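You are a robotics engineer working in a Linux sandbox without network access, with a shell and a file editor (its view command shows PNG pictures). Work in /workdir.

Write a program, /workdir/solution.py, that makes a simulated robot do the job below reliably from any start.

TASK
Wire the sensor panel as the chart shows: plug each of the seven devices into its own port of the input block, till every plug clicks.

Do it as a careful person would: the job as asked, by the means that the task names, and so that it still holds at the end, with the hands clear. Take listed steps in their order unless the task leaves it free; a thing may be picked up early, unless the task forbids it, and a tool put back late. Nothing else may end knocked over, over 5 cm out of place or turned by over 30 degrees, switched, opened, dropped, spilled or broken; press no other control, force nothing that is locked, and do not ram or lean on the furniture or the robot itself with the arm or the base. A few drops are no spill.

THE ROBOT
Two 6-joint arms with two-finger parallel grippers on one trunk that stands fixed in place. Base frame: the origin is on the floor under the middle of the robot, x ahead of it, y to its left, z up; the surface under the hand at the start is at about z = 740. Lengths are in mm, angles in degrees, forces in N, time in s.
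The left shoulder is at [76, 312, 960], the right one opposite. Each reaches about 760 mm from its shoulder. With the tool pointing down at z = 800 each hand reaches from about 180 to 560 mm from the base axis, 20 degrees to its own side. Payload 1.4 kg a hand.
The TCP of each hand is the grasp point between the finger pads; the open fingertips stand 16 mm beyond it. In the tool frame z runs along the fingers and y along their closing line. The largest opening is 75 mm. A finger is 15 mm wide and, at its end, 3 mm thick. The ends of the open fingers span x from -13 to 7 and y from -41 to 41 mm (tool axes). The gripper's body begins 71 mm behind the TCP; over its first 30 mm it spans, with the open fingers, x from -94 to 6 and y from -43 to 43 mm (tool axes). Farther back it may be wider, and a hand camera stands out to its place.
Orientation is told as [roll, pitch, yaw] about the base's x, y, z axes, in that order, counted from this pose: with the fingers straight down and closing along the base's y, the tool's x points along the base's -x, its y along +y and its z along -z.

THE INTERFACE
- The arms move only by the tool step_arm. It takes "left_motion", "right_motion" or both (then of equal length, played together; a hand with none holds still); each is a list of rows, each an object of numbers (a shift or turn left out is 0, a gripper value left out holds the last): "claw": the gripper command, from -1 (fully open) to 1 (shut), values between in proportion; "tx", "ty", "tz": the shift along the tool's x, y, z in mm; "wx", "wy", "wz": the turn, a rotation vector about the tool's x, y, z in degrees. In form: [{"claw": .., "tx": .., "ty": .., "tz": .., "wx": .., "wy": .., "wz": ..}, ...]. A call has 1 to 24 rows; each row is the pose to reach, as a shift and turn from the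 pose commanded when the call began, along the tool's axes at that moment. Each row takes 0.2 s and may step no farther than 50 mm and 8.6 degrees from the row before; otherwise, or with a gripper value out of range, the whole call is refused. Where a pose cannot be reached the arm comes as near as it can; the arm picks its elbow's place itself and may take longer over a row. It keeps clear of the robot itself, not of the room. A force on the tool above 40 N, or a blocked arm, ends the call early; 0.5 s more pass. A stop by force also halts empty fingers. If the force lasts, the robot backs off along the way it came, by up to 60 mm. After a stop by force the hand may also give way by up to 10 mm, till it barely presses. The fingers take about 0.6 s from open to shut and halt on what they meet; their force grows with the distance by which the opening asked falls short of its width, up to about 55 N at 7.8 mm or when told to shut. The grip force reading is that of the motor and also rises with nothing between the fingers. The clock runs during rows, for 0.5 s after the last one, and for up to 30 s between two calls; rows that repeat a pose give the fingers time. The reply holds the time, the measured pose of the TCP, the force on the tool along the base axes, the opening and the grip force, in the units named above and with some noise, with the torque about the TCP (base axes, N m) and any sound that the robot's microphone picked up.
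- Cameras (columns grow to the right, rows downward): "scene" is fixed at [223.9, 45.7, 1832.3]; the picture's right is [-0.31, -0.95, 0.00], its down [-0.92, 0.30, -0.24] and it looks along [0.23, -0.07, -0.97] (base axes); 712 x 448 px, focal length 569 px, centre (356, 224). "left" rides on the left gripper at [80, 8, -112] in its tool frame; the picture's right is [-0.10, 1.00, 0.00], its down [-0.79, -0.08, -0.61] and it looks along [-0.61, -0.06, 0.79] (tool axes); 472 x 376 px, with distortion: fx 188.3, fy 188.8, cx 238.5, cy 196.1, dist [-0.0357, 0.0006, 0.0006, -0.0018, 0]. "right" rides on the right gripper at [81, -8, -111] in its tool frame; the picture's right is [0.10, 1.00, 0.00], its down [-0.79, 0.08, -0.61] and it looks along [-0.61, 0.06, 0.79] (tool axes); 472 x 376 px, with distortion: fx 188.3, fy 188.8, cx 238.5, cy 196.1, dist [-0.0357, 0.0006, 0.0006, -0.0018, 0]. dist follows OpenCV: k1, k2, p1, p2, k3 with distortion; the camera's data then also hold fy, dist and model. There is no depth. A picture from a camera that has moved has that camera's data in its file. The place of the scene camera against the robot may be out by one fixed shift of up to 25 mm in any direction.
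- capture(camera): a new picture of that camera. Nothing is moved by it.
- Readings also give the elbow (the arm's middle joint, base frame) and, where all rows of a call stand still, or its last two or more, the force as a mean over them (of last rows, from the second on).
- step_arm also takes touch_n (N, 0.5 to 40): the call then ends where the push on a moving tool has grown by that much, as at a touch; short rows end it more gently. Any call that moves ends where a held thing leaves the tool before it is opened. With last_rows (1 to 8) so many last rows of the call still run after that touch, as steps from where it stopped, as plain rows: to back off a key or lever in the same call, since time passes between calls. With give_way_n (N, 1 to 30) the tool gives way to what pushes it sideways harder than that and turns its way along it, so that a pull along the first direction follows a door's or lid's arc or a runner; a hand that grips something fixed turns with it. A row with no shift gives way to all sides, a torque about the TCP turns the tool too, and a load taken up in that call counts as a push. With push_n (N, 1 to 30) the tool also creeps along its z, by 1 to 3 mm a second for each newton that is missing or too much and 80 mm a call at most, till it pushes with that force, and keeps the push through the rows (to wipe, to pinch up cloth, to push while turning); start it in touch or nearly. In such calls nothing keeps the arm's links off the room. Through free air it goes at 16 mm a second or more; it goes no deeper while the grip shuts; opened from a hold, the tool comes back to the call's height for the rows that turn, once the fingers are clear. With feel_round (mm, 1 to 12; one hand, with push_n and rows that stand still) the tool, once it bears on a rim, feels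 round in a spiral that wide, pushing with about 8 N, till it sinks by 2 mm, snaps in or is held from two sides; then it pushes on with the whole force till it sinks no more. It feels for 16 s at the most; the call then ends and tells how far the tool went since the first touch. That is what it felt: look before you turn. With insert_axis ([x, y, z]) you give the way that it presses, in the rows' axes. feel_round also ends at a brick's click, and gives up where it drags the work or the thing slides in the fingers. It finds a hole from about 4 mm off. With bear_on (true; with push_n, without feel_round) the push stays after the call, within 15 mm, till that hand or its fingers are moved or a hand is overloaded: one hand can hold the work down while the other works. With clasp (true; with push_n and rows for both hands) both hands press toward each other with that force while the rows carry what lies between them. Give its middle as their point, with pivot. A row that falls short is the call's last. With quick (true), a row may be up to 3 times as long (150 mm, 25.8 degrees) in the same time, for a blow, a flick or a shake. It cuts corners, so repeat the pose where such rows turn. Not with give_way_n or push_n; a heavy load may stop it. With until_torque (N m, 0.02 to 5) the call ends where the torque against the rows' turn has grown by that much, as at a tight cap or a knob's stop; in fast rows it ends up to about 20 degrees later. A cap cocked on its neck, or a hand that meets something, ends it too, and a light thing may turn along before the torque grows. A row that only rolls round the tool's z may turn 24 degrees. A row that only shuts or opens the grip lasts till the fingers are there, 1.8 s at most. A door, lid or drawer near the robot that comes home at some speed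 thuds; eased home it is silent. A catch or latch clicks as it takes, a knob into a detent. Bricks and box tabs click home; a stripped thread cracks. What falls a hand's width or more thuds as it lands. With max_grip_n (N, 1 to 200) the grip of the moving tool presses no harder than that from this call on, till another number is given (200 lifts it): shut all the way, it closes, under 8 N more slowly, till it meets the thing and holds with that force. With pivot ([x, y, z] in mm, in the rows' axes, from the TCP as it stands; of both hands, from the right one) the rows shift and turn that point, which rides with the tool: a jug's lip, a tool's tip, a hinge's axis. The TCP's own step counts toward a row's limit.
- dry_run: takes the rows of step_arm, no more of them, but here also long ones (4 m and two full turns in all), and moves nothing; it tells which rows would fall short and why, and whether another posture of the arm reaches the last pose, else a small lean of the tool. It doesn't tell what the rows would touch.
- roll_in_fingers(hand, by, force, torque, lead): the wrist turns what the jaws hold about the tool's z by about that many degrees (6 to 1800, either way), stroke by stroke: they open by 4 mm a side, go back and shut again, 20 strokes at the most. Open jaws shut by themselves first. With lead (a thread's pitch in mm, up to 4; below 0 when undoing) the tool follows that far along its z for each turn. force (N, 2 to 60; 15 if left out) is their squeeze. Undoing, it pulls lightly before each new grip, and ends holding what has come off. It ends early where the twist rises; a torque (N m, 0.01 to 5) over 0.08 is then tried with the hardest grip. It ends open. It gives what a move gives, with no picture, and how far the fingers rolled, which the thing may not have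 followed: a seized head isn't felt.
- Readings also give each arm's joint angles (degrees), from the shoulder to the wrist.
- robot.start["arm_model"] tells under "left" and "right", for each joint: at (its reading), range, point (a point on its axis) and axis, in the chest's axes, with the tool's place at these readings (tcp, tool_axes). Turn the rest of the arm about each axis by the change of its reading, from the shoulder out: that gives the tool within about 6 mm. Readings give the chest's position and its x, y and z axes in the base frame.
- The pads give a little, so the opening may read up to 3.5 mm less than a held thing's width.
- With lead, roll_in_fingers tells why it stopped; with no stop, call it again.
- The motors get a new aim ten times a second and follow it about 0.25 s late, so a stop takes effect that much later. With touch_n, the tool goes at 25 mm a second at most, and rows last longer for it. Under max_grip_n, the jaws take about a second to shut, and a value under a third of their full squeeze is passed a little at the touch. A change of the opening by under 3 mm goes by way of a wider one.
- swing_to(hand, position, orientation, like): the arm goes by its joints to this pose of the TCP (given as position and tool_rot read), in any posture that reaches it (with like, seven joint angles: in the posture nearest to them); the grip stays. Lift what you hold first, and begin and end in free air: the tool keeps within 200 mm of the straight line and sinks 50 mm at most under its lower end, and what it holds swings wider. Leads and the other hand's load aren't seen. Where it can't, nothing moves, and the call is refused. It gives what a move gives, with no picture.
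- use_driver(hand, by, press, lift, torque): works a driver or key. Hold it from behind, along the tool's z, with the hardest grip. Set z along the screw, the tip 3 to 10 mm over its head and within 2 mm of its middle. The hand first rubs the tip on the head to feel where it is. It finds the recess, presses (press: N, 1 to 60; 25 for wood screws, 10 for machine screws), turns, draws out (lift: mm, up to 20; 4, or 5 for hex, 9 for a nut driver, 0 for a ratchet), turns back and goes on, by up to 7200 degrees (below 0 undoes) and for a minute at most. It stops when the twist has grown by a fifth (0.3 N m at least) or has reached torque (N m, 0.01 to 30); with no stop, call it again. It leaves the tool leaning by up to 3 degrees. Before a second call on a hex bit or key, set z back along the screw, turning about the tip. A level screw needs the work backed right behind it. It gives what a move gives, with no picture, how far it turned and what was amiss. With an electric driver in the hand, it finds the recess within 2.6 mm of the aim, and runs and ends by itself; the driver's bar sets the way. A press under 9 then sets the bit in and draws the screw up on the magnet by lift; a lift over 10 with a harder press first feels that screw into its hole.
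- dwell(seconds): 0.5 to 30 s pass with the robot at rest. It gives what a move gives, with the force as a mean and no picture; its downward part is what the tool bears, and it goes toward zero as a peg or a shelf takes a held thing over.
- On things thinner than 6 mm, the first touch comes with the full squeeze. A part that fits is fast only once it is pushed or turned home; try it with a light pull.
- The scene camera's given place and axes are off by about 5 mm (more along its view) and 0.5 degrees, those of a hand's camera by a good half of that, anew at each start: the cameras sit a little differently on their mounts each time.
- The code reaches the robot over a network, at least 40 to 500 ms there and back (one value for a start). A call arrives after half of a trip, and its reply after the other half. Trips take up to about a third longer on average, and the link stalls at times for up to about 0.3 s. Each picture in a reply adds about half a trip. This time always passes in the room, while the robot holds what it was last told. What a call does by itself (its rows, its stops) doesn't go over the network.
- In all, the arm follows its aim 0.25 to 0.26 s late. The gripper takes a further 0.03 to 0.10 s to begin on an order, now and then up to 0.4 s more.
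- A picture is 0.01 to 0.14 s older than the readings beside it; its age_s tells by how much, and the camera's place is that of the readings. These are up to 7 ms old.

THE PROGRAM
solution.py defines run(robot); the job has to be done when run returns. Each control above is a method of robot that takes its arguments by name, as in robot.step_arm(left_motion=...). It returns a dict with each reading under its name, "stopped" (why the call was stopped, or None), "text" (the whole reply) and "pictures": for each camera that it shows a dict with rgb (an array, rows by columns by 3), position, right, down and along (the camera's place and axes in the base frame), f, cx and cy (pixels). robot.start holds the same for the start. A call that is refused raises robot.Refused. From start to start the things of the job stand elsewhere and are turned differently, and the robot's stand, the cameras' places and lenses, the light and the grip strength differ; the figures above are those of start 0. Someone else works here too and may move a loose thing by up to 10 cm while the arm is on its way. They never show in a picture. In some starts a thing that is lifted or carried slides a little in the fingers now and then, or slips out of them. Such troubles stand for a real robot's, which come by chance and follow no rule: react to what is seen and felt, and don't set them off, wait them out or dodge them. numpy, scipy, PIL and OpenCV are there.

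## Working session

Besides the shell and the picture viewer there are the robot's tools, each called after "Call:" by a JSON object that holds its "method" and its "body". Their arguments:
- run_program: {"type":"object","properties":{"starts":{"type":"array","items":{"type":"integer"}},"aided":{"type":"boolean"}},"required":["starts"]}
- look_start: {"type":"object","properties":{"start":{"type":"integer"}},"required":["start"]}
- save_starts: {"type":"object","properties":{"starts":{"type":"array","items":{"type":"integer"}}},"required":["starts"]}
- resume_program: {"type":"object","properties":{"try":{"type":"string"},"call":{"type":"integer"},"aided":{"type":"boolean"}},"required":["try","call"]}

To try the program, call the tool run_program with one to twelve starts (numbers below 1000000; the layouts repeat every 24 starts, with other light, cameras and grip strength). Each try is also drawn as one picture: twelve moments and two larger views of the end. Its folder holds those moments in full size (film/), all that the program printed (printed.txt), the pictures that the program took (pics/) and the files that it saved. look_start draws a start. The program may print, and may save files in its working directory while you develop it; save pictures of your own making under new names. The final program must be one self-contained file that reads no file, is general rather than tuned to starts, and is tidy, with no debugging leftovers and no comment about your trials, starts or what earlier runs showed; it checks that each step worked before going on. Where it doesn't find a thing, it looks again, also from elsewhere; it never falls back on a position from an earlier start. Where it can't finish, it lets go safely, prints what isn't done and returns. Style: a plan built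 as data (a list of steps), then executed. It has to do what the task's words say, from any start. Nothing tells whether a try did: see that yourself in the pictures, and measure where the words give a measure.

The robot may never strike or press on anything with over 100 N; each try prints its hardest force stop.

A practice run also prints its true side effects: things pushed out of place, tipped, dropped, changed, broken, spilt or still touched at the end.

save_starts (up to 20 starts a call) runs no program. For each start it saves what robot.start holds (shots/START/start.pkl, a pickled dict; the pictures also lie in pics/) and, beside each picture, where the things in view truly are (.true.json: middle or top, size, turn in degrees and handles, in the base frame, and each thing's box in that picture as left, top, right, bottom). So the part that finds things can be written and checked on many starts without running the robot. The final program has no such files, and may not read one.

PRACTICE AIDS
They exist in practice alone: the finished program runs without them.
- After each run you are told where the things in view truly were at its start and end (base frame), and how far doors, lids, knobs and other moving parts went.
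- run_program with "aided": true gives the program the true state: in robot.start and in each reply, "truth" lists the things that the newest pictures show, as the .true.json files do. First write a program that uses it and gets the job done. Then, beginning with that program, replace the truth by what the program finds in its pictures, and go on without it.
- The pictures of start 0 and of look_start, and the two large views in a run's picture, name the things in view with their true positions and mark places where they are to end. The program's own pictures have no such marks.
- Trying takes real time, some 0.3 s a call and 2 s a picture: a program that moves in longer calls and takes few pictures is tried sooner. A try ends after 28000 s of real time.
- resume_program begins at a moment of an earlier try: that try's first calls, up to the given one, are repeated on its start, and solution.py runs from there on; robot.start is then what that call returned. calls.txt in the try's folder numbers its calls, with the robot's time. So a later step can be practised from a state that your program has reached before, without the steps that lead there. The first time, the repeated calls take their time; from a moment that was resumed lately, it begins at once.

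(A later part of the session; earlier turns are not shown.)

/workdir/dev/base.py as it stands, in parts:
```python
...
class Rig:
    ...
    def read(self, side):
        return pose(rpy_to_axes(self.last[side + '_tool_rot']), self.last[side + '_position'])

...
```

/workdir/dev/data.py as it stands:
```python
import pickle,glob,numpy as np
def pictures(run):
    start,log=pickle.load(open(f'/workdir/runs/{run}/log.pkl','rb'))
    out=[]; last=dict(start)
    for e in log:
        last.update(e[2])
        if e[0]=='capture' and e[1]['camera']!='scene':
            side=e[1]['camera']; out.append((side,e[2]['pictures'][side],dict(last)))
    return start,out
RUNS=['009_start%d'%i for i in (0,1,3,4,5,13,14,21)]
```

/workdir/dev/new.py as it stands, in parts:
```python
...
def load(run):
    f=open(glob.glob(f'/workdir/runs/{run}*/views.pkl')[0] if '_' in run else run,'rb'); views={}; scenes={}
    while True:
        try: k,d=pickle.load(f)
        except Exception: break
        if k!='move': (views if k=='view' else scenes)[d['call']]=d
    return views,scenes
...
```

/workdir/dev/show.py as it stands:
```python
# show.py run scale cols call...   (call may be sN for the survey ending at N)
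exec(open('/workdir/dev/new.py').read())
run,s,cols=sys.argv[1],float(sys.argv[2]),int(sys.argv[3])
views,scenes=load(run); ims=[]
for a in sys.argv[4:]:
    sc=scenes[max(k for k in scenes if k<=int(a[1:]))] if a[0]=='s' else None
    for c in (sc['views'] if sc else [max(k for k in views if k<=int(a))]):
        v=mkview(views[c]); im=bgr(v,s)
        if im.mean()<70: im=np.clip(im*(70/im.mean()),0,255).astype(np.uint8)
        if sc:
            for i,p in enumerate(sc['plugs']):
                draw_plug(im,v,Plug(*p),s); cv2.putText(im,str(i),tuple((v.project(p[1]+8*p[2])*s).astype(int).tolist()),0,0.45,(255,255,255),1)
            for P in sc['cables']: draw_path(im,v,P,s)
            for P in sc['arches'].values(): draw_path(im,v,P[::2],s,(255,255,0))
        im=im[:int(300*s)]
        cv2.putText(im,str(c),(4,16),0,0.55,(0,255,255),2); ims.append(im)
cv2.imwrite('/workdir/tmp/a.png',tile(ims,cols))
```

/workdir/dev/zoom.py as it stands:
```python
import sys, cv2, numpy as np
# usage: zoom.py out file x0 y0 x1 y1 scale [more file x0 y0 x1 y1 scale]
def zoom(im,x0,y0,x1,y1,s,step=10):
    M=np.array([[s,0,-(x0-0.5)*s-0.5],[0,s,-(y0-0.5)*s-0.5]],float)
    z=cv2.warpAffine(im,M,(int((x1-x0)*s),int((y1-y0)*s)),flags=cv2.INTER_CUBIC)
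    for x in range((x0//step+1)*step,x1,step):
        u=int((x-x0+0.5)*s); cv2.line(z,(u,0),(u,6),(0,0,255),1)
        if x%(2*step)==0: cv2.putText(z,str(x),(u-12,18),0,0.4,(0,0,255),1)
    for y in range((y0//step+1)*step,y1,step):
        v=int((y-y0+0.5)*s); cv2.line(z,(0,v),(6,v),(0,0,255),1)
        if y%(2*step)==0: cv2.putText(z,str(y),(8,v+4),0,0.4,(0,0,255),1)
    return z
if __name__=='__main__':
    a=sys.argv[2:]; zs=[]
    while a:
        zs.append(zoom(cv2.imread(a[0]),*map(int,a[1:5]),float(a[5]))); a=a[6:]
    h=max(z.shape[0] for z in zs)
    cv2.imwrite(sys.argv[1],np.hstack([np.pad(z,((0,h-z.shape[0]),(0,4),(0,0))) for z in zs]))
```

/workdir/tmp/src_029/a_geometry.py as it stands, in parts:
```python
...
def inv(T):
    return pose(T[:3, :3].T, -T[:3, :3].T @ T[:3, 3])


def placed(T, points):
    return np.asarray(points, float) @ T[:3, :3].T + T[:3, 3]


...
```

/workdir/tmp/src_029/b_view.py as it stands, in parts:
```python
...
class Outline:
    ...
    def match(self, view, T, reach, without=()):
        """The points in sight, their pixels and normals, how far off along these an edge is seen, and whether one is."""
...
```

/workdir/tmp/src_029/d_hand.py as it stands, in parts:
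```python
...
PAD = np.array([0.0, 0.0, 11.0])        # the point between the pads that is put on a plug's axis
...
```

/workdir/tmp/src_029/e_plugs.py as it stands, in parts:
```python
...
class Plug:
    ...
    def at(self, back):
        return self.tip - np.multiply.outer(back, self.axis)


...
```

View /workdir/tmp/a.png

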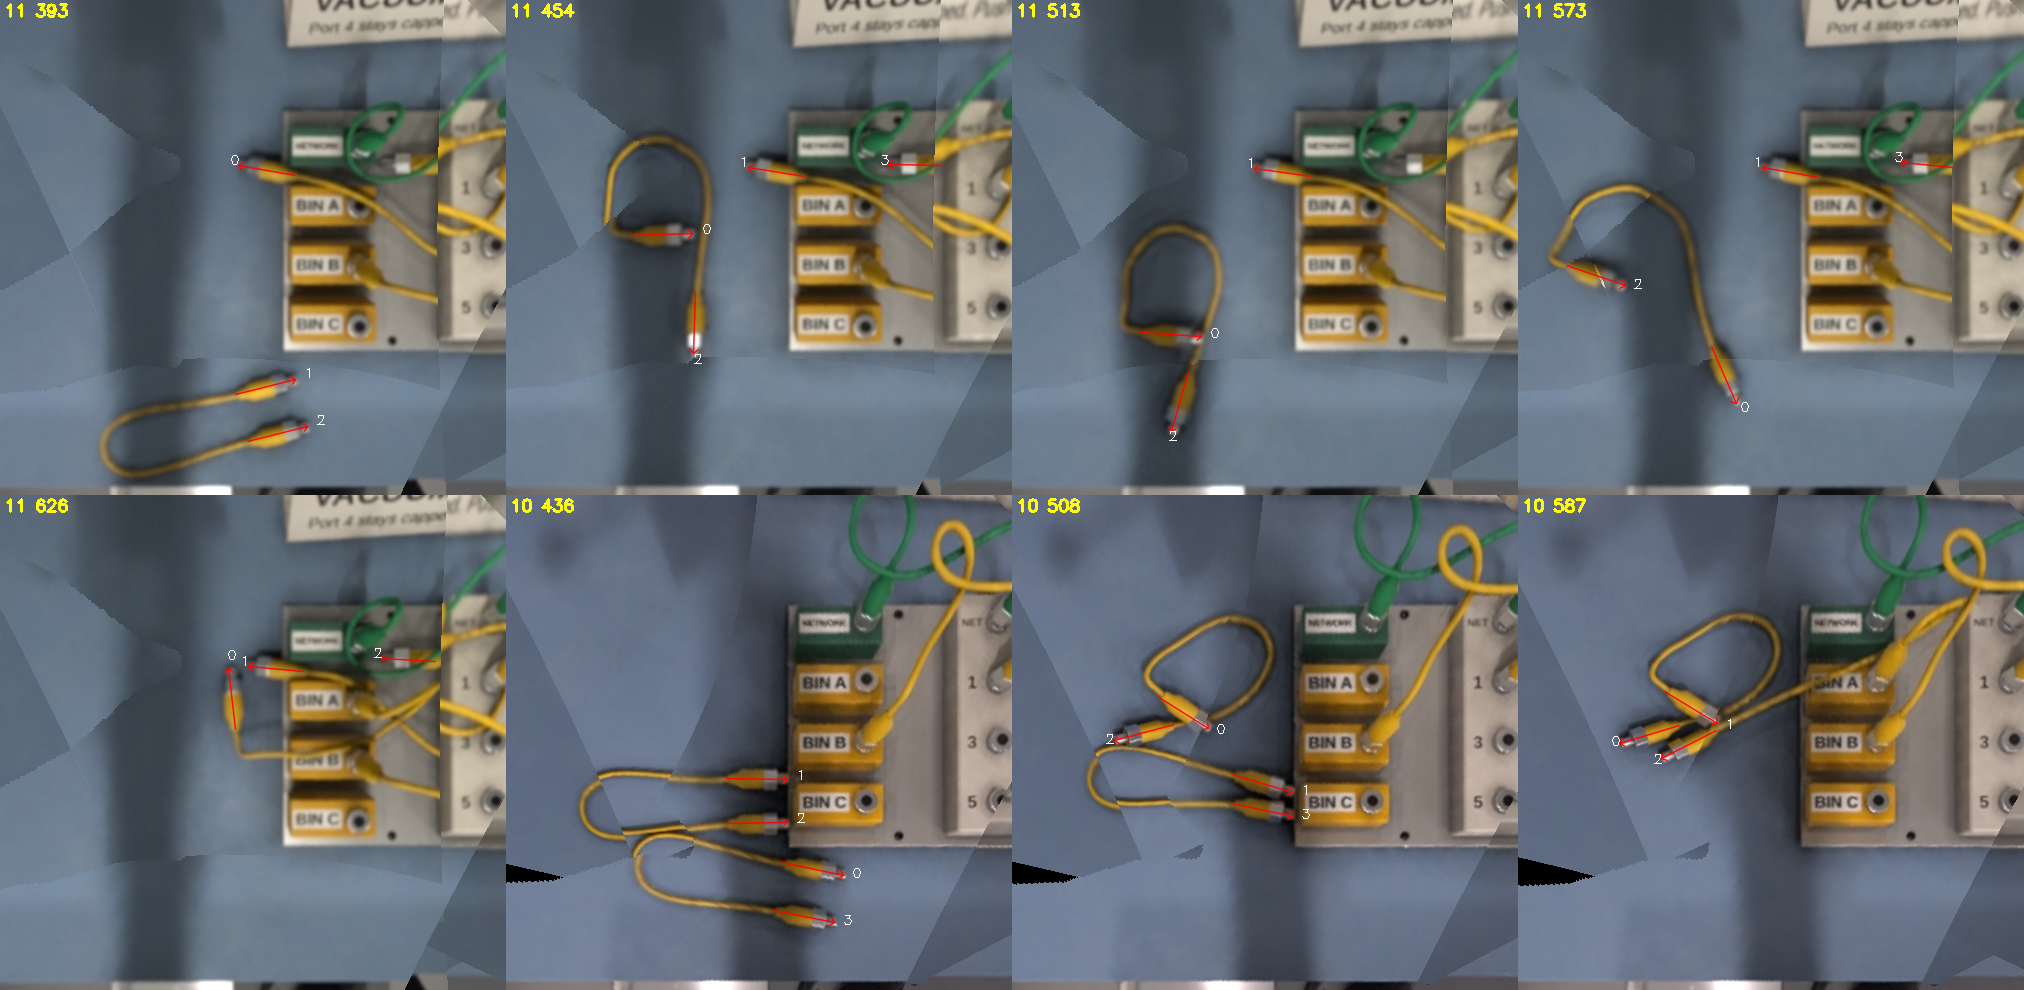

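```bash
cd /workdir && grep "STEP\|survey\|WATCH\|hang for\|route cost" runs/029_start11/trace.txt | awk -F'[# ]' '$2>195 && $2<320' | cut -c1-330; python3 dev/show.py 029_start11 0.9 5 s240 s285 288 290 293 296 299 303
```

```text
#203 t442 c141 route cost 4.8 length 4.2
#225 t483 c142 === STEP plug_in ['BIN B', '1']
#232 t496 c144 route cost 3.1 length 0.8
#235 t505 c152 survey [(0, 'y', 0.68, -84, 218, 8, -89, 0), (1, 'y', 0.58, -5, 218, 8, -77, 0), (2, 'y', 0.73, -179, 195, 8, -76, 0), (3, 'y', 0.56, 20, 219, 8, -85, 0), (4, 'y', 0.72, -138, 205, 8, -77, 0), (5, 'y', 0.41, -39, 312, 8, -87, 0)] {(0, 1): 0.81, (1, 0): 0.8, (1, 3): 0.82, (2, 4): 0.74, (3, 1): 0.84, (4, 2): 0.74}
#235 t505 c158 route cost 4.1 length 2.8
#246 t531 c159 WATCH picked [(88, 21, 52, -35, 4), (87, 127, 52, -171, 3), (36, 211, 8, 9, 91), (11, 210, 8, 16, 91), (-31, 208, 10, 13, 95), (-63, 211, 39, 2, 91), (-122, 197, 8, 16, 91), (88, -21, 52, -131, 2), (88, -128, 52, 50, 0)]
#246 t531 c159 hang for [ 19. 304.   8.] 7.7 radius 250.0 give 0 [-15.  -3. 106.  20.  66. -13.]
#246 t531 c161 route cost 6.4 length 5.5
#249 t541 c161 WATCH hung [(15, 217, 8, 5, 91), (44, 322, 83, -27, 7), (25, 370, 311, -160, 4)]
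#251 t544 c161 WATCH sunk [(46, 337, 27, -37, 0), (27, 366, 246, -162, 1)]
#253 t552 c164 WATCH hover [(62, 298, 9, 171, 90), (-9, 127, 86, -171, 2)]
#265 t570 c165 === STEP plug_in ['1', 'BIN B']
#269 t577 c167 route cost 3.2 length 0.8
#276 t594 c176 survey [(0, 'y', 0.72, -138, 205, 8, -76, 0), (1, 'y', 0.72, -179, 195, 8, -77, 0), (2, 'y', 0.38, 46, 291, 9, 86, -3), (3, 'y', 0.48, 24, 219, 8, -97, 0), (4, 'y', 0.54, 1, 223, 8, -88, 0)] {(0, 1): 0.73, (1, 0): 0.73, (2, 'BIN B'): 0.84, (3, 4): 0.84, (4, 3): 0.84, ('BIN B', 2): 0.83}
#285 t613 c186 route cost 6.6 length 4.5
#306 t658 c187 === STEP plug_in ['VACUUM', '2']
#306 t658 c188 route cost 8.2 length 7.7
#313 t672 c190 route cost 1.9 length 0.8
#316 t681 c195 survey [(0, 'y', 0.72, -137, -237, 8, 76, 0), (1, 'y', 0.71, -177, -226, 8, 75, 0), (2, 'y', 0.63, 37, -218, 8, 84, 0), (3, 'y', 0.64, -4, -218, 8, 87, 0)] {(0, 1): 0.7, (1, 0): 0.72, (2, 3): 0.88, (3, 2): 0.88}
#316 t681 c200 route cost 3.2 length 2.3
```

View /workdir/tmp/a.png

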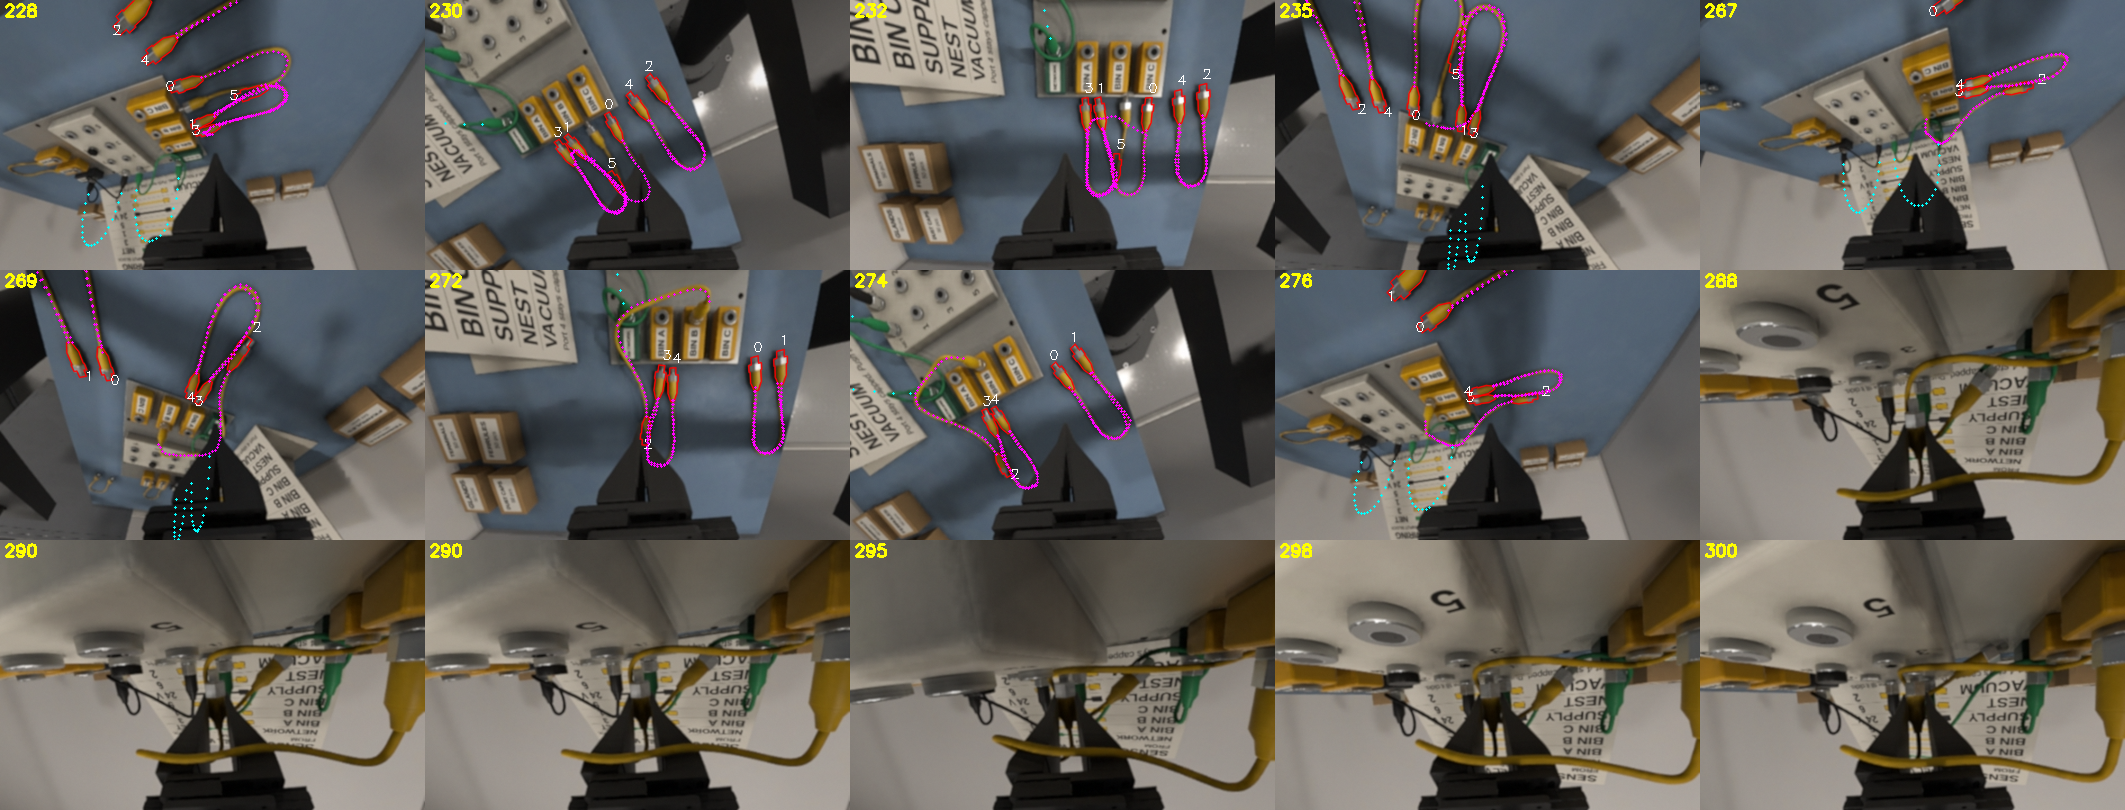

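```bash
cd /workdir && cat > tmp/k8.py <<'E'
exec(open('/workdir/dev/new.py').read())
import re
def nums(s): return [float(x) for x in re.findall(r'-?\d+\.?\d*(?:e-?\d+)?',s)]
tot=0
for d in sorted(glob.glob(f'/workdir/runs/{sys.argv[1]}*')):
    run=d.split('/')[-1]; views,scenes=load(run); S=sorted(scenes); picks=[]; 
    for l in open(d+'/trace.txt'):
        m=re.match(r'#(\d+) t\d+ c\d+ +(.*)',l)
        if not m: continue
        c,t=int(m.group(1)),m.group(2)
        if t.startswith('chosen'): cur=dict(s=c,way=nums(t))
        if t.startswith('held back'): cur['c']=c
        if t.startswith('hold gap') and 'gap' not in cur: cur['gap']=nums(t)[0]; picks.append(cur)
    for p in picks:
        sc=scenes[p['s']]; v=views[max(k for k in views if k<=p['c'])]; T=v['T']@inv(v['mount']); pad=placed(T,PAD)
        P=[Plug(*q,c) for q,c in zip(sc['plugs'],sc['cables'])]; me=min(P,key=lambda q:np.linalg.norm(q.at(34)-pad)); tot+=1
        others=[q for q in P if q is not me and np.linalg.norm(q.at(54)-me.cable[-1])>8 and np.linalg.norm(me.at(54)-q.cable[-1])>8]
        nxt=[scenes[k] for k in S if k>p['s'] and scenes[k]['side']==sc['side']]
        if not others or not nxt: continue
        def dense(c): return (c[:-1,None]+np.linspace(0,1,3)[:,None]*np.diff(c,axis=0)[:,None]).reshape(-1,3)
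        dist=[cdist(me.at(np.arange(24,48,3.)),dense(q.cable)).min() for q in others]
        N=[Plug(*q) for q in nxt[0]['plugs']]
        mv=[min([np.linalg.norm(q.at(30)-n.at(30)) for n in N if n.colour==q.colour] or [999]) for q in others]
        if min(dist)<21 or max(m for m,q in zip(mv,others))>60 and max(q.score for m,q in zip(mv,others) if m>60)>0.55: print(run[9:],p['s'],[int(x) for x in p['way']],'gap',p['gap'],'near',[(round(a),round(b)) for a,b in sorted(zip(dist,mv)) if a<21 or b>60])
print(tot)
E
python3 tmp/k8.py 029
```

```text
Traceback (most recent call last):
  File "/workdir/tmp/k8.py", line 15, in <module>
    sc=scenes[p['s']]; v=views[max(k for k in views if k<=p['c'])]; T=v['T']@inv(v['mount']); pad=placed(T,PAD)
       ~~~~~~^^^^^^^^
KeyError: 56
```

```bash
cd /workdir; ls; wc -l src/*; cat src/0_head.py src/1_job_data.py src/a_geometry.py src/b_view.py
```

```text
build.py
dev
pics
runs
shots
solution.py
src
start0
tmp
   10 src/0_head.py
    5 src/1_job_data.py
   98 src/a_geometry.py
  149 src/b_view.py
   91 src/c_panel.py
   52 src/d_hand.py
  209 src/e_plugs.py
   44 src/f_chain.py
  255 src/g_arm.py
   94 src/h_bench.py
  252 src/i_planning.py
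  404 src/j_actions.py
 1663 total
import functools
import itertools
import math
from dataclasses import dataclass, replace

import cv2
import numpy as np
from scipy.spatial import cKDTree
from scipy.spatial.distance import cdist
from scipy.spatial.transform import Rotation

# The chart's rows: device, port. Far ports come first, so that the hand never has to reach past a plugged lead.
WIRING = [('NETWORK', 'NET'), ('SUPPLY', '24 V'), ('BIN B', '1'), ('VACUUM', '2'), ('BIN A', '3'), ('BIN C', '5'), ('NEST', '6')]

TABLE_Z, TABLE_HALF_WIDTH, AHEAD, MAX_GAP = 740.0, 545.0, 460.0, 75.0


# ---------------------------------------------------------------- geometry

UP = np.array([0.0, 0.0, 1.0])
DOWN_POSE = np.diag([-1.0, 1.0, -1.0])


def unit(v):
    v = np.asarray(v, float)
    return v / (np.linalg.norm(v, axis=-1, keepdims=True) + 1e-12)


def rot(axis, degrees):
    return cv2.Rodrigues(unit(axis) * math.radians(degrees))[0]


def rotvec(R):
    return Rotation.from_matrix(R).as_rotvec()


def pose(R, p):
    T = np.eye(4)
    T[:3, :3], T[:3, 3] = R, p
    return T


def inv(T):
    return pose(T[:3, :3].T, -T[:3, :3].T @ T[:3, 3])


def placed(T, points):
    return np.asarray(points, float) @ T[:3, :3].T + T[:3, 3]


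def shifted(T, by):
    return pose(T[:3, :3], T[:3, 3] + by)


def nudged(T, d):
    """T shifted by d[:3] (mm) and turned about its own origin by d[3:] (radians), in the outer axes."""
    return pose(cv2.Rodrigues(np.asarray(d[3:], float))[0] @ T[:3, :3], T[:3, 3] + d[:3])


def difference(A, B):
    """The nudge that takes A to B."""
    return np.r_[B[:3, 3] - A[:3, 3], rotvec(B[:3, :3] @ A[:3, :3].T)]


def between(A, B, share):
    return nudged(A, share * difference(A, B))


def apart(A, B):
    """Distance (mm) and angle (degrees) between two poses."""
    d = difference(A, B)
    return np.linalg.norm(d[:3]), math.degrees(np.linalg.norm(d[3:]))


def squared_up(columns):
    u, _, vt = np.linalg.svd(np.array(columns, float).T)
    return u @ vt


def tool_axes(yaw, tilt):
    """At yaw 0 the hand's camera is on the robot's side of the fingers; a positive tilt lowers it."""
    return rot(UP, yaw) @ rot([0, 1, 0], -tilt) @ DOWN_POSE


def glide(A, B, most_mm, most_degrees):
    """Poses from just after A to B. Roll, tilt and yaw change evenly, so the wrist never turns round the back."""
    mm = apart(A, B)[0]
    a, b = Rotation.from_matrix([A[:3, :3] @ DOWN_POSE, B[:3, :3] @ DOWN_POSE]).as_euler('xyz', degrees=True)
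    count = max(1, math.ceil(max(mm / most_mm, np.linalg.norm(b - a) / most_degrees)))
    shares = np.arange(1, count + 1)[:, None] / count
    turns = Rotation.from_euler('xyz', a + shares * (b - a), degrees=True).as_matrix() @ DOWN_POSE
    return [pose(R, p) for R, p in zip(turns, A[:3, 3] + shares * (B[:3, 3] - A[:3, 3]))]


def heading(degrees, rise=0.0):
    a, b = np.broadcast_arrays(np.radians(degrees), np.radians(rise))
    return np.stack([np.cos(a) * np.cos(b), np.sin(a) * np.cos(b), np.sin(b)], -1)


def bearing_of(v):
    return math.degrees(math.atan2(v[1], v[0]))


def rise_of(v):
    return math.degrees(math.atan2(v[2], math.hypot(v[0], v[1])))


def grid(*ranges):
    return np.stack(np.meshgrid(*ranges, indexing='ij'), -1).reshape(-1, len(ranges)).astype(float)


def ramp(value, low, high):
    return np.clip((value - low) / (high - low), 0, 1)


# ---------------------------------------------------------------- pictures

def sample(image, uv):
    flat = uv.reshape(-1, 2).astype(np.float32)
    n = len(flat)
    flat = np.concatenate([flat, np.zeros((1024 - n % 1024, 2), np.float32)]).reshape(-1, 1024, 2)
    out = cv2.remap(image, flat, None, cv2.INTER_LINEAR, borderMode=cv2.BORDER_REPLICATE)
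    return out.reshape((-1,) + image.shape[2:])[:n].reshape(uv.shape[:-1] + image.shape[2:])


class View:
    """A picture and the pose T of its camera (camera axes: right, down, along)."""

    def __init__(self, picture):
        self.rgb = np.asarray(picture['rgb'])[:, :, :3].astype(np.float32)
        self.height, self.width = self.rgb.shape[:2]
        self.focus = np.array([picture['f'], picture.get('fy', picture['f'])])
        self.centre = np.array([picture['cx'], picture['cy']])
        self.distortion = [float(k) for k in picture.get('dist', [0] * 5)]
        self.told = pose(squared_up([picture['right'], picture['down'], picture['along']]), picture['position'])
        self.T = self.told
        self.blind = np.zeros((self.height, self.width), bool)
        r, g, b = np.moveaxis(self.rgb, 2, 0)
        total = r + g + b + 40
        self.channel = {'light': 0.5 * np.log(total), 'yellow': (r + g - 2 * b) / total, 'green': 3 * (g - r) / total}
        table = self.channel['yellow'] < -0.09
        self.table_level = float(np.median(b[table])) if table.sum() > 3000 else None
        self.table_tone = float(np.percentile(self.channel['yellow'][table], 30)) if table.sum() > 3000 else -0.2
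        self.tints = {}

    def project(self, points, T=None):
        T = self.T if T is None else T
        Q = (np.asarray(points, float) - T[:3, 3]) @ T[:3, :3]
        z = np.maximum(Q[..., 2], 1e-3)
        x, y = np.clip(Q[..., 0] / z, -2.5, 2.5), np.clip(Q[..., 1] / z, -2.5, 2.5)
        k1, k2, p1, p2, _ = self.distortion
        r2 = np.minimum(x * x + y * y, 6.0)
        g = 1 + k1 * r2 + k2 * r2 * r2
        x, y = x * g + 2 * p1 * x * y + p2 * (r2 + 2 * x * x), y * g + p1 * (r2 + 2 * y * y) + 2 * p2 * x * y
        return np.stack([x, y], -1) * self.focus + self.centre

    def shows(self, uv):
        u, v = np.round(uv[..., 0]).astype(int), np.round(uv[..., 1]).astype(int)
        inside = (u >= 2) & (u < self.width - 2) & (v >= 2) & (v < self.height - 2)
        return inside & ~self.blind[np.clip(v, 0, self.height - 1), np.clip(u, 0, self.width - 1)]

    def cover(self, bodies, grow, T=None):
        """Mask of the convex bodies (each a set of points), grown by so many pixels."""
        T = self.T if T is None else T
        mask = np.zeros(self.blind.shape, np.uint8)
        for body in bodies:
            uv = self.project(body[(body - T[:3, 3]) @ T[:3, 2] > 5], T)
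            if len(uv) > 2:
                cv2.fillConvexPoly(mask, cv2.convexHull(np.round(uv).astype(np.int32)), 1)
        return cv2.dilate(mask, cv2.getStructuringElement(cv2.MORPH_ELLIPSE, (2 * grow + 1,) * 2)) > 0


class Outline:
    """Points on the edges of a known body; a camera's pose is found by laying them on a picture's edges."""

    def __init__(self):
        self.rows, self.boxes = [], []

    def add(self, point, along, out, channel, sign, faces=(UP, -UP), part=''):
        """`sign` is 1 where the channel is higher inside the body, -1 where it is lower, 0 where either may be."""
        self.rows.append((point, along, out, *faces, channel, sign, part))

    def add_box(self, low, high, channel, sign, spacing):
        low, high, eye = np.array(low, float), np.array(high, float), np.eye(3)
        self.boxes.append((low, high))
        for i, sj, sk in itertools.product(range(3), (-1, 1), (-1, 1)):
            face_j, face_k = sj * eye[(i + 1) % 3], sk * eye[(i + 2) % 3]
            count = round((high[i] - low[i]) / spacing)
            for step in range(1, count):
                point = (low + high) / 2 + (high - low) * ((step / count - 0.5) * eye[i] + (face_j + face_k) / 2)
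                self.add(point, eye[i], face_j + face_k, channel, sign, (face_j, face_k))

    def add_dark_disc(self, centre, radius, part=''):
        for out in heading(np.arange(0, 360, 30)):
            self.add(centre + radius * out, np.cross(UP, out), out, 'light', -1, part=part)

    def finish(self):
        (self.point, self.along, self.out, self.face1, self.face2,
         self.channel, self.sign, self.part) = (np.array(column) for column in zip(*self.rows))
        return self

    def distance(self, points):
        """From the body's boxes; below zero inside one."""
        points, nearest = np.ascontiguousarray(points.T, np.float32), np.inf
        for low, high in np.array(self.boxes, np.float32)[..., None]:
            beyond = np.maximum(low - points, points - high)
            nearest = np.minimum(nearest, np.sqrt((np.maximum(beyond, 0) ** 2).sum(0)) + np.minimum(beyond.max(0), 0))
        return nearest

    def hides(self, eye, points):
        points, hidden = np.ascontiguousarray(points.T, np.float32), False
        per_mm = 1 / (eye[:, None].astype(np.float32) - points + np.float32(1e-4))
        for low, high in np.array(self.boxes, np.float32)[..., None]:
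            a, b = (low + 0.3 - points) * per_mm, (high - 0.3 - points) * per_mm
            hidden = hidden | (np.maximum(np.minimum(a, b).max(0), 0) < np.minimum(np.maximum(a, b).min(0), 1))
        return hidden

    def match(self, view, T, reach, without=()):
        """The points in sight, their pixels and normals, how far off along these an edge is seen, and whether one is."""
        ray = unit(T[:3, 3] - self.point)
        f1, f2 = (ray * self.face1).sum(1), (ray * self.face2).sum(1)
        use = np.where(self.sign == 0, np.maximum(f1, f2) > 0.05, (f1 * f2 < 0) & (np.maximum(f1, f2) > 0.2))
        uv = view.project(self.point, T)
        use &= view.shows(uv) & (ray @ T[:3, 2] < -0.3) & ~np.isin(self.part, list(without))
        use[use] = ~self.hides(T[:3, 3], self.point[use])
        index, uv = np.flatnonzero(use), uv[use]
        normal = unit(view.project(self.point[index] + 0.5 * self.along[index], T) - uv)[:, ::-1] * [1, -1]
        normal *= np.sign(((view.project(self.point[index] + 0.5 * self.out[index], T) - uv) * normal).sum(1))[:, None]
        steps = np.arange(-reach - 1.5, reach + 1.6, 0.5)
        spots = uv[:, None] + normal[:, None] * steps[:, None]
        profile = np.zeros(spots.shape[:2], np.float32)
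        for name, image in view.channel.items():
            rows = self.channel[index] == name
            profile[rows] = sample(image, spots[rows])
        drop, sign = profile[:, :-4] - profile[:, 4:], self.sign[index][:, None]
        drop = np.where(sign == 0, np.abs(drop), drop * sign)
        middle = drop[:, 1:-1]
        peak = (middle >= drop[:, :-2]) & (middle > drop[:, 2:]) & (middle > 0.045)
        score = peak * np.sqrt(np.abs(middle)) * (1 - 0.5 * (steps[3:-3] / reach) ** 2)
        i, k = np.arange(len(index)), score.argmax(1)
        a, b, c = drop[i, k], drop[i, k + 1], drop[i, k + 2]
        offset = steps[k + 3] + 0.25 * (a - c) / np.minimum(a - 2 * b + c, -1e-6)
        return index, uv, normal, offset, (score[i, k] > 0) & view.shows(spots[i, k + 3])

    def track(self, view, T, reaches, spread, without=()):
        """The fitted camera pose, the share of edge points that it explains, and its information matrix."""
        start, prior = T, np.repeat(spread, 3) ** -2.0
        for reach in reaches:
            index, uv, normal, offset, found = self.match(view, T, reach, without)
            if found.sum() < 25:
                return start, 0.0, np.zeros((6, 6))
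            points, seen, normal = self.point[index[found]], (uv + normal * offset[:, None])[found], normal[found]
            now = view.project(points, T)
            error = ((seen - now) * normal).sum(1)
            J = np.stack([((view.project(points, nudged(T, d)) - now) * normal).sum(1) for d in np.eye(6) * 1e-4], 1) * 1e4
            moved, step = difference(start, T), np.zeros(6)
            for _ in range(4):
                weight = 0.5 / (1 + ((error - J @ step) / max(0.4, 0.25 * reach)) ** 2) ** 2
                information = J.T @ (J * weight[:, None])
                step = np.linalg.solve(information + np.diag(prior), J.T @ (weight * error) - prior * moved)
            T = nudged(T, step)
        return T, float((np.abs(error - J @ step) < 0.8).sum() / len(index)), information
```

```bash
cd /workdir; cat src/c_panel.py src/d_hand.py
```

```text
# ---------------------------------------------------------------- the panel
# Panel frame: origin on the table under the panel's middle, x away from the robot, y to the left.

PLATE, BLOCK = (104.6, 184.5), (95.2, 51.5)        # half sizes
DEVICE_HALF_WIDTH, DEVICE_FROM, DEVICE_TO = 14.9, 113.0, 181.5
PLATE_TOP = 8.3
BOX_TOP, SOCKET_TOP = PLATE_TOP + 22.0, PLATE_TOP + 27.6
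DEVICE_SOCKET_Y, PORT_Y = 127.9, 21.0
BORE = {'yellow': 4.2, 'green': 5.05, 'black': 5.9}
DEVICES = {'NETWORK': (72, 1, 'green'), 'BIN A': (24, 1, 'yellow'), 'BIN B': (-24, 1, 'yellow'), 'BIN C': (-72, 1, 'yellow'),
           'SUPPLY': (72, -1, 'black'), 'NEST': (24, -1, 'yellow'), 'VACUUM': (-24, -1, 'yellow')}
PORTS = {'NET': (72, 1, 'green'), '1': (24, 1, 'yellow'), '3': (-24, 1, 'yellow'), '5': (-72, 1, 'yellow'),
         '24 V': (72, -1, 'black'), '2': (24, -1, 'yellow'), '6': (-72, -1, 'yellow')}
SOCKETS = {name: np.array([x, side * y, SOCKET_TOP])
           for table, y in ((DEVICES, DEVICE_SOCKET_Y), (PORTS, PORT_Y)) for name, (x, side, _) in table.items()}
CAP = np.array([-24, -PORT_Y, PLATE_TOP + 32.7])


def device_box(name):
    x, side, _ = DEVICES[name]
    near, far = sorted([side * DEVICE_FROM, side * DEVICE_TO])
    return np.array([x - DEVICE_HALF_WIDTH, near, PLATE_TOP]), np.array([x + DEVICE_HALF_WIDTH, far, BOX_TOP])


def panel_outline():
    outline = Outline()
    outline.add_box([-PLATE[0], -PLATE[1], 0], [*PLATE, PLATE_TOP], 'yellow', 1, 5)
    outline.add_box([-BLOCK[0], -BLOCK[1], PLATE_TOP], [*BLOCK, BOX_TOP], 'light', 0, 5)
    for name, (x, side, colour) in DEVICES.items():
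        channel, sign = ('light', -1) if colour == 'black' else (colour, 1)
        outline.add_box(*device_box(name), channel, sign, 4)
        for edge, y in itertools.product((-1, 1), np.linspace(145, 177, 8)):
            outline.add([x + 8.3 * edge, side * y, BOX_TOP + 0.2], [0, 1, 0], [edge, 0, 0], channel, -sign)
    for name, (_, _, colour) in {**DEVICES, **PORTS}.items():
        outline.add_dark_disc(SOCKETS[name], BORE[colour], name)
    outline.add_dark_disc(CAP, 9.1)
    for x, y in itertools.product((-96, 96), (-90, 90)):
        outline.add_dark_disc(np.array([x, y, PLATE_TOP]), 3.35)
    return outline.finish()


PANEL = panel_outline()


def panel_pattern(points):
    """Weights of table, yellow and green at these points of the panel's plan."""
    x, y = points[..., 0], points[..., 1]
    beyond = np.maximum(np.abs(x) - PLATE[0], np.abs(y) - PLATE[1])
    weights = np.stack([np.where(beyond < 0, -1.0, 0.5 * (beyond < 25)), -1.0 * (beyond < 0), 0.0 * x], -1)
    for name, (_, _, colour) in DEVICES.items():
        low, high = device_box(name)
        if colour != 'black':
            weights[(x > low[0]) & (x < high[0]) & (y > low[1]) & (y < high[1]), 1 if colour == 'yellow' else 2] = 3.0
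    return weights.astype(np.float32)


def find_panel(view, table_z):
    """Searches a whole picture for the panel. Gives the camera's pose in the panel frame, share and information."""
    cell, eye = 4.0, view.told[:3, 3]
    xs, ys = eye[0] + np.arange(-500, 501, cell), eye[1] + np.arange(-600, 601, cell)
    uv = view.project(grid(xs, ys, [table_z + 0.7 * BOX_TOP]).reshape(len(xs), len(ys), 3), view.told)
    yellow, green = sample(view.channel['yellow'], uv), sample(view.channel['green'], uv)
    plan = np.dstack([ramp(-yellow, 0.08, 0.16), ramp(yellow, 0.25, 0.45), ramp(green, 0.3, 0.5) * (yellow > -0.1)])
    plan = (plan * view.shows(uv)[..., None]).astype(np.float32)
    span = np.arange(-232, 233, cell)
    cells = grid(span, span, [0]).reshape(len(span), len(span), 3)
    guesses = []
    for turn in range(-32, 33, 4):
        score = cv2.matchTemplate(plan, panel_pattern(cells @ rot(UP, turn)), cv2.TM_CCORR)
        i, j = np.unravel_index(score.argmax(), score.shape)
        guesses.append((score[i, j], turn, xs[i] - span[0], ys[j] - span[0]))
    _, turn, x, y = max(guesses)
    return lock_on_panel(view, inv(pose(rot(UP, turn), [x, y, table_z])) @ view.told)


def lock_on_panel(view, T, without=()):
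    """Fits the panel's outline from a rough pose, starting again from poses near it until the fit is clear."""
    random = np.random.default_rng(0)
    in_sight = PANEL.point[view.shows(view.project(PANEL.point, T))]
    middle = pose(np.eye(3), in_sight.mean(0) if len(in_sight) else np.zeros(3))
    best = (T, 0.0, np.zeros((6, 6)))
    for attempt in range(16):
        jolt = random.normal(size=6) * [5, 5, 8, 0.05, 0.05, 0.03] * (attempt > 0)
        guess = nudged(middle, jolt) @ inv(middle) @ (best[0] if attempt % 2 else T)
        fit = PANEL.track(view, guess, [12, 12, 10, 8, 8, 6, 6, 5, 4, 3, 2, 2], (20, 0.08), without)
        best = max(best, fit, key=lambda fit: fit[1])
        if best[1] > 0.7:
            break
    return best


# ---------------------------------------------------------------- the hand's shape (tool frame)

PAD = np.array([0.0, 0.0, 11.0])        # the point between the pads that is put on a plug's axis
FINGER_Z = [-52, -40, -32, -25, -20, -12, -8, 0, 3, 13, 16]
FINGER_BACK = [-92, -48, -36, -31.8, -28.8, -24, -21.7, -16.5, -14.6, -5.2, -3]     # x of the slanted edge
FINGER_THICKNESS = [25, 19.2, 15.9, 12.9, 10.8, 7.4, 6.6, 5.1, 4.6, 2.8, 2.5]
FINGER_FRONT = 7.0      # x of the straight edge, on the camera's side


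def hand_silhouette(gap):
    """Convex pieces of the gripper that its own camera sees."""
    def piece(outline, side=1, offset=0.0):
        return np.array([[FINGER_FRONT, side * (offset + y), z] for y, z in outline], float)
    pieces = [piece([(-37, -63), (37, -63), (38, -90), (20, -101), (20, -112), (-20, -112), (-20, -101), (-38, -90)])]
    for side in (-1, 1):
        pieces.append(np.vstack([piece([(0, 16), (3, 16), (7.4, -12), (0, -12)], side, gap / 2), [-25, side * gap / 2, -12]]))
        pieces.append(np.vstack([piece([(0, -12), (7.4, -12), (21, -42), (25, -62), (10, -80), (0, -80)], side, gap / 2),
                                 [[-25, side * gap / 2, -12], [-60, side * gap / 2, -60]]]))
    return pieces


def finger_outline(gap):
    outline, faces = Outline(), ([1, 0, 0], [-1, 0, 0])
    for side in (-1, 1):
        def outer(z):
            return np.array([FINGER_FRONT, side * (gap / 2 + np.interp(z, FINGER_Z, FINGER_THICKNESS)), z])

        def inner(z):
            return np.array([np.interp(z, FINGER_Z, FINGER_BACK), side * gap / 2, z])

        for edge, out, lowest in ((outer, side, -39), (inner, -side, -31)):
            for z in np.arange(lowest, 13, 1.5):
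                outline.add(edge(z), unit(edge(z + 0.3) - edge(z - 0.3)), [0, out, 0], 'light', -1, faces)
        for y in (0.3, 0.8, 1.3):
            outline.add([FINGER_FRONT, side * (gap / 2 + y), 14.6], [0, 1, 0], UP, 'light', -1, faces)
    return outline.finish()


@functools.lru_cache
def hand_balls(gap):
    """Balls (x, y, z, radius) that fill the fingers, the gripper's body, the wrist and the camera on its stalk."""
    balls = [[x, y, z, 12] for x, y, z in grid([-82, -57, -32, -6], [-31, -10, 10, 31], [-76, -95])]
    balls += [[-44, 0, -130, 35], [-44, 0, -167, 45], [-44, 0, -230, 45], [87, -6, -119, 15], [87, 6, -119, 15]]
    balls += [[x, 0, -128, 10] for x in (5, 25, 45, 65)] + [[-94, y, -71, 0] for y in (-43, -21, 0, 21, 43)]
    for side, z in itertools.product((-1, 1), (16, 13, 8, 3, -4, -12, -22, -32, -42, -52)):
        back, thickness = np.interp(z, FINGER_Z, FINGER_BACK), np.interp(z, FINGER_Z, FINGER_THICKNESS)
        for x in np.linspace(back, FINGER_FRONT, 2 + int((FINGER_FRONT - back) / 12)):
            taper = np.interp(x, [back, FINGER_FRONT], [0.6 if z > -50 else 1, 1])
            balls += [[x, side * (gap / 2 + y), z, 0] for y in (0, thickness * taper)]
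    return np.array(balls, float)
```

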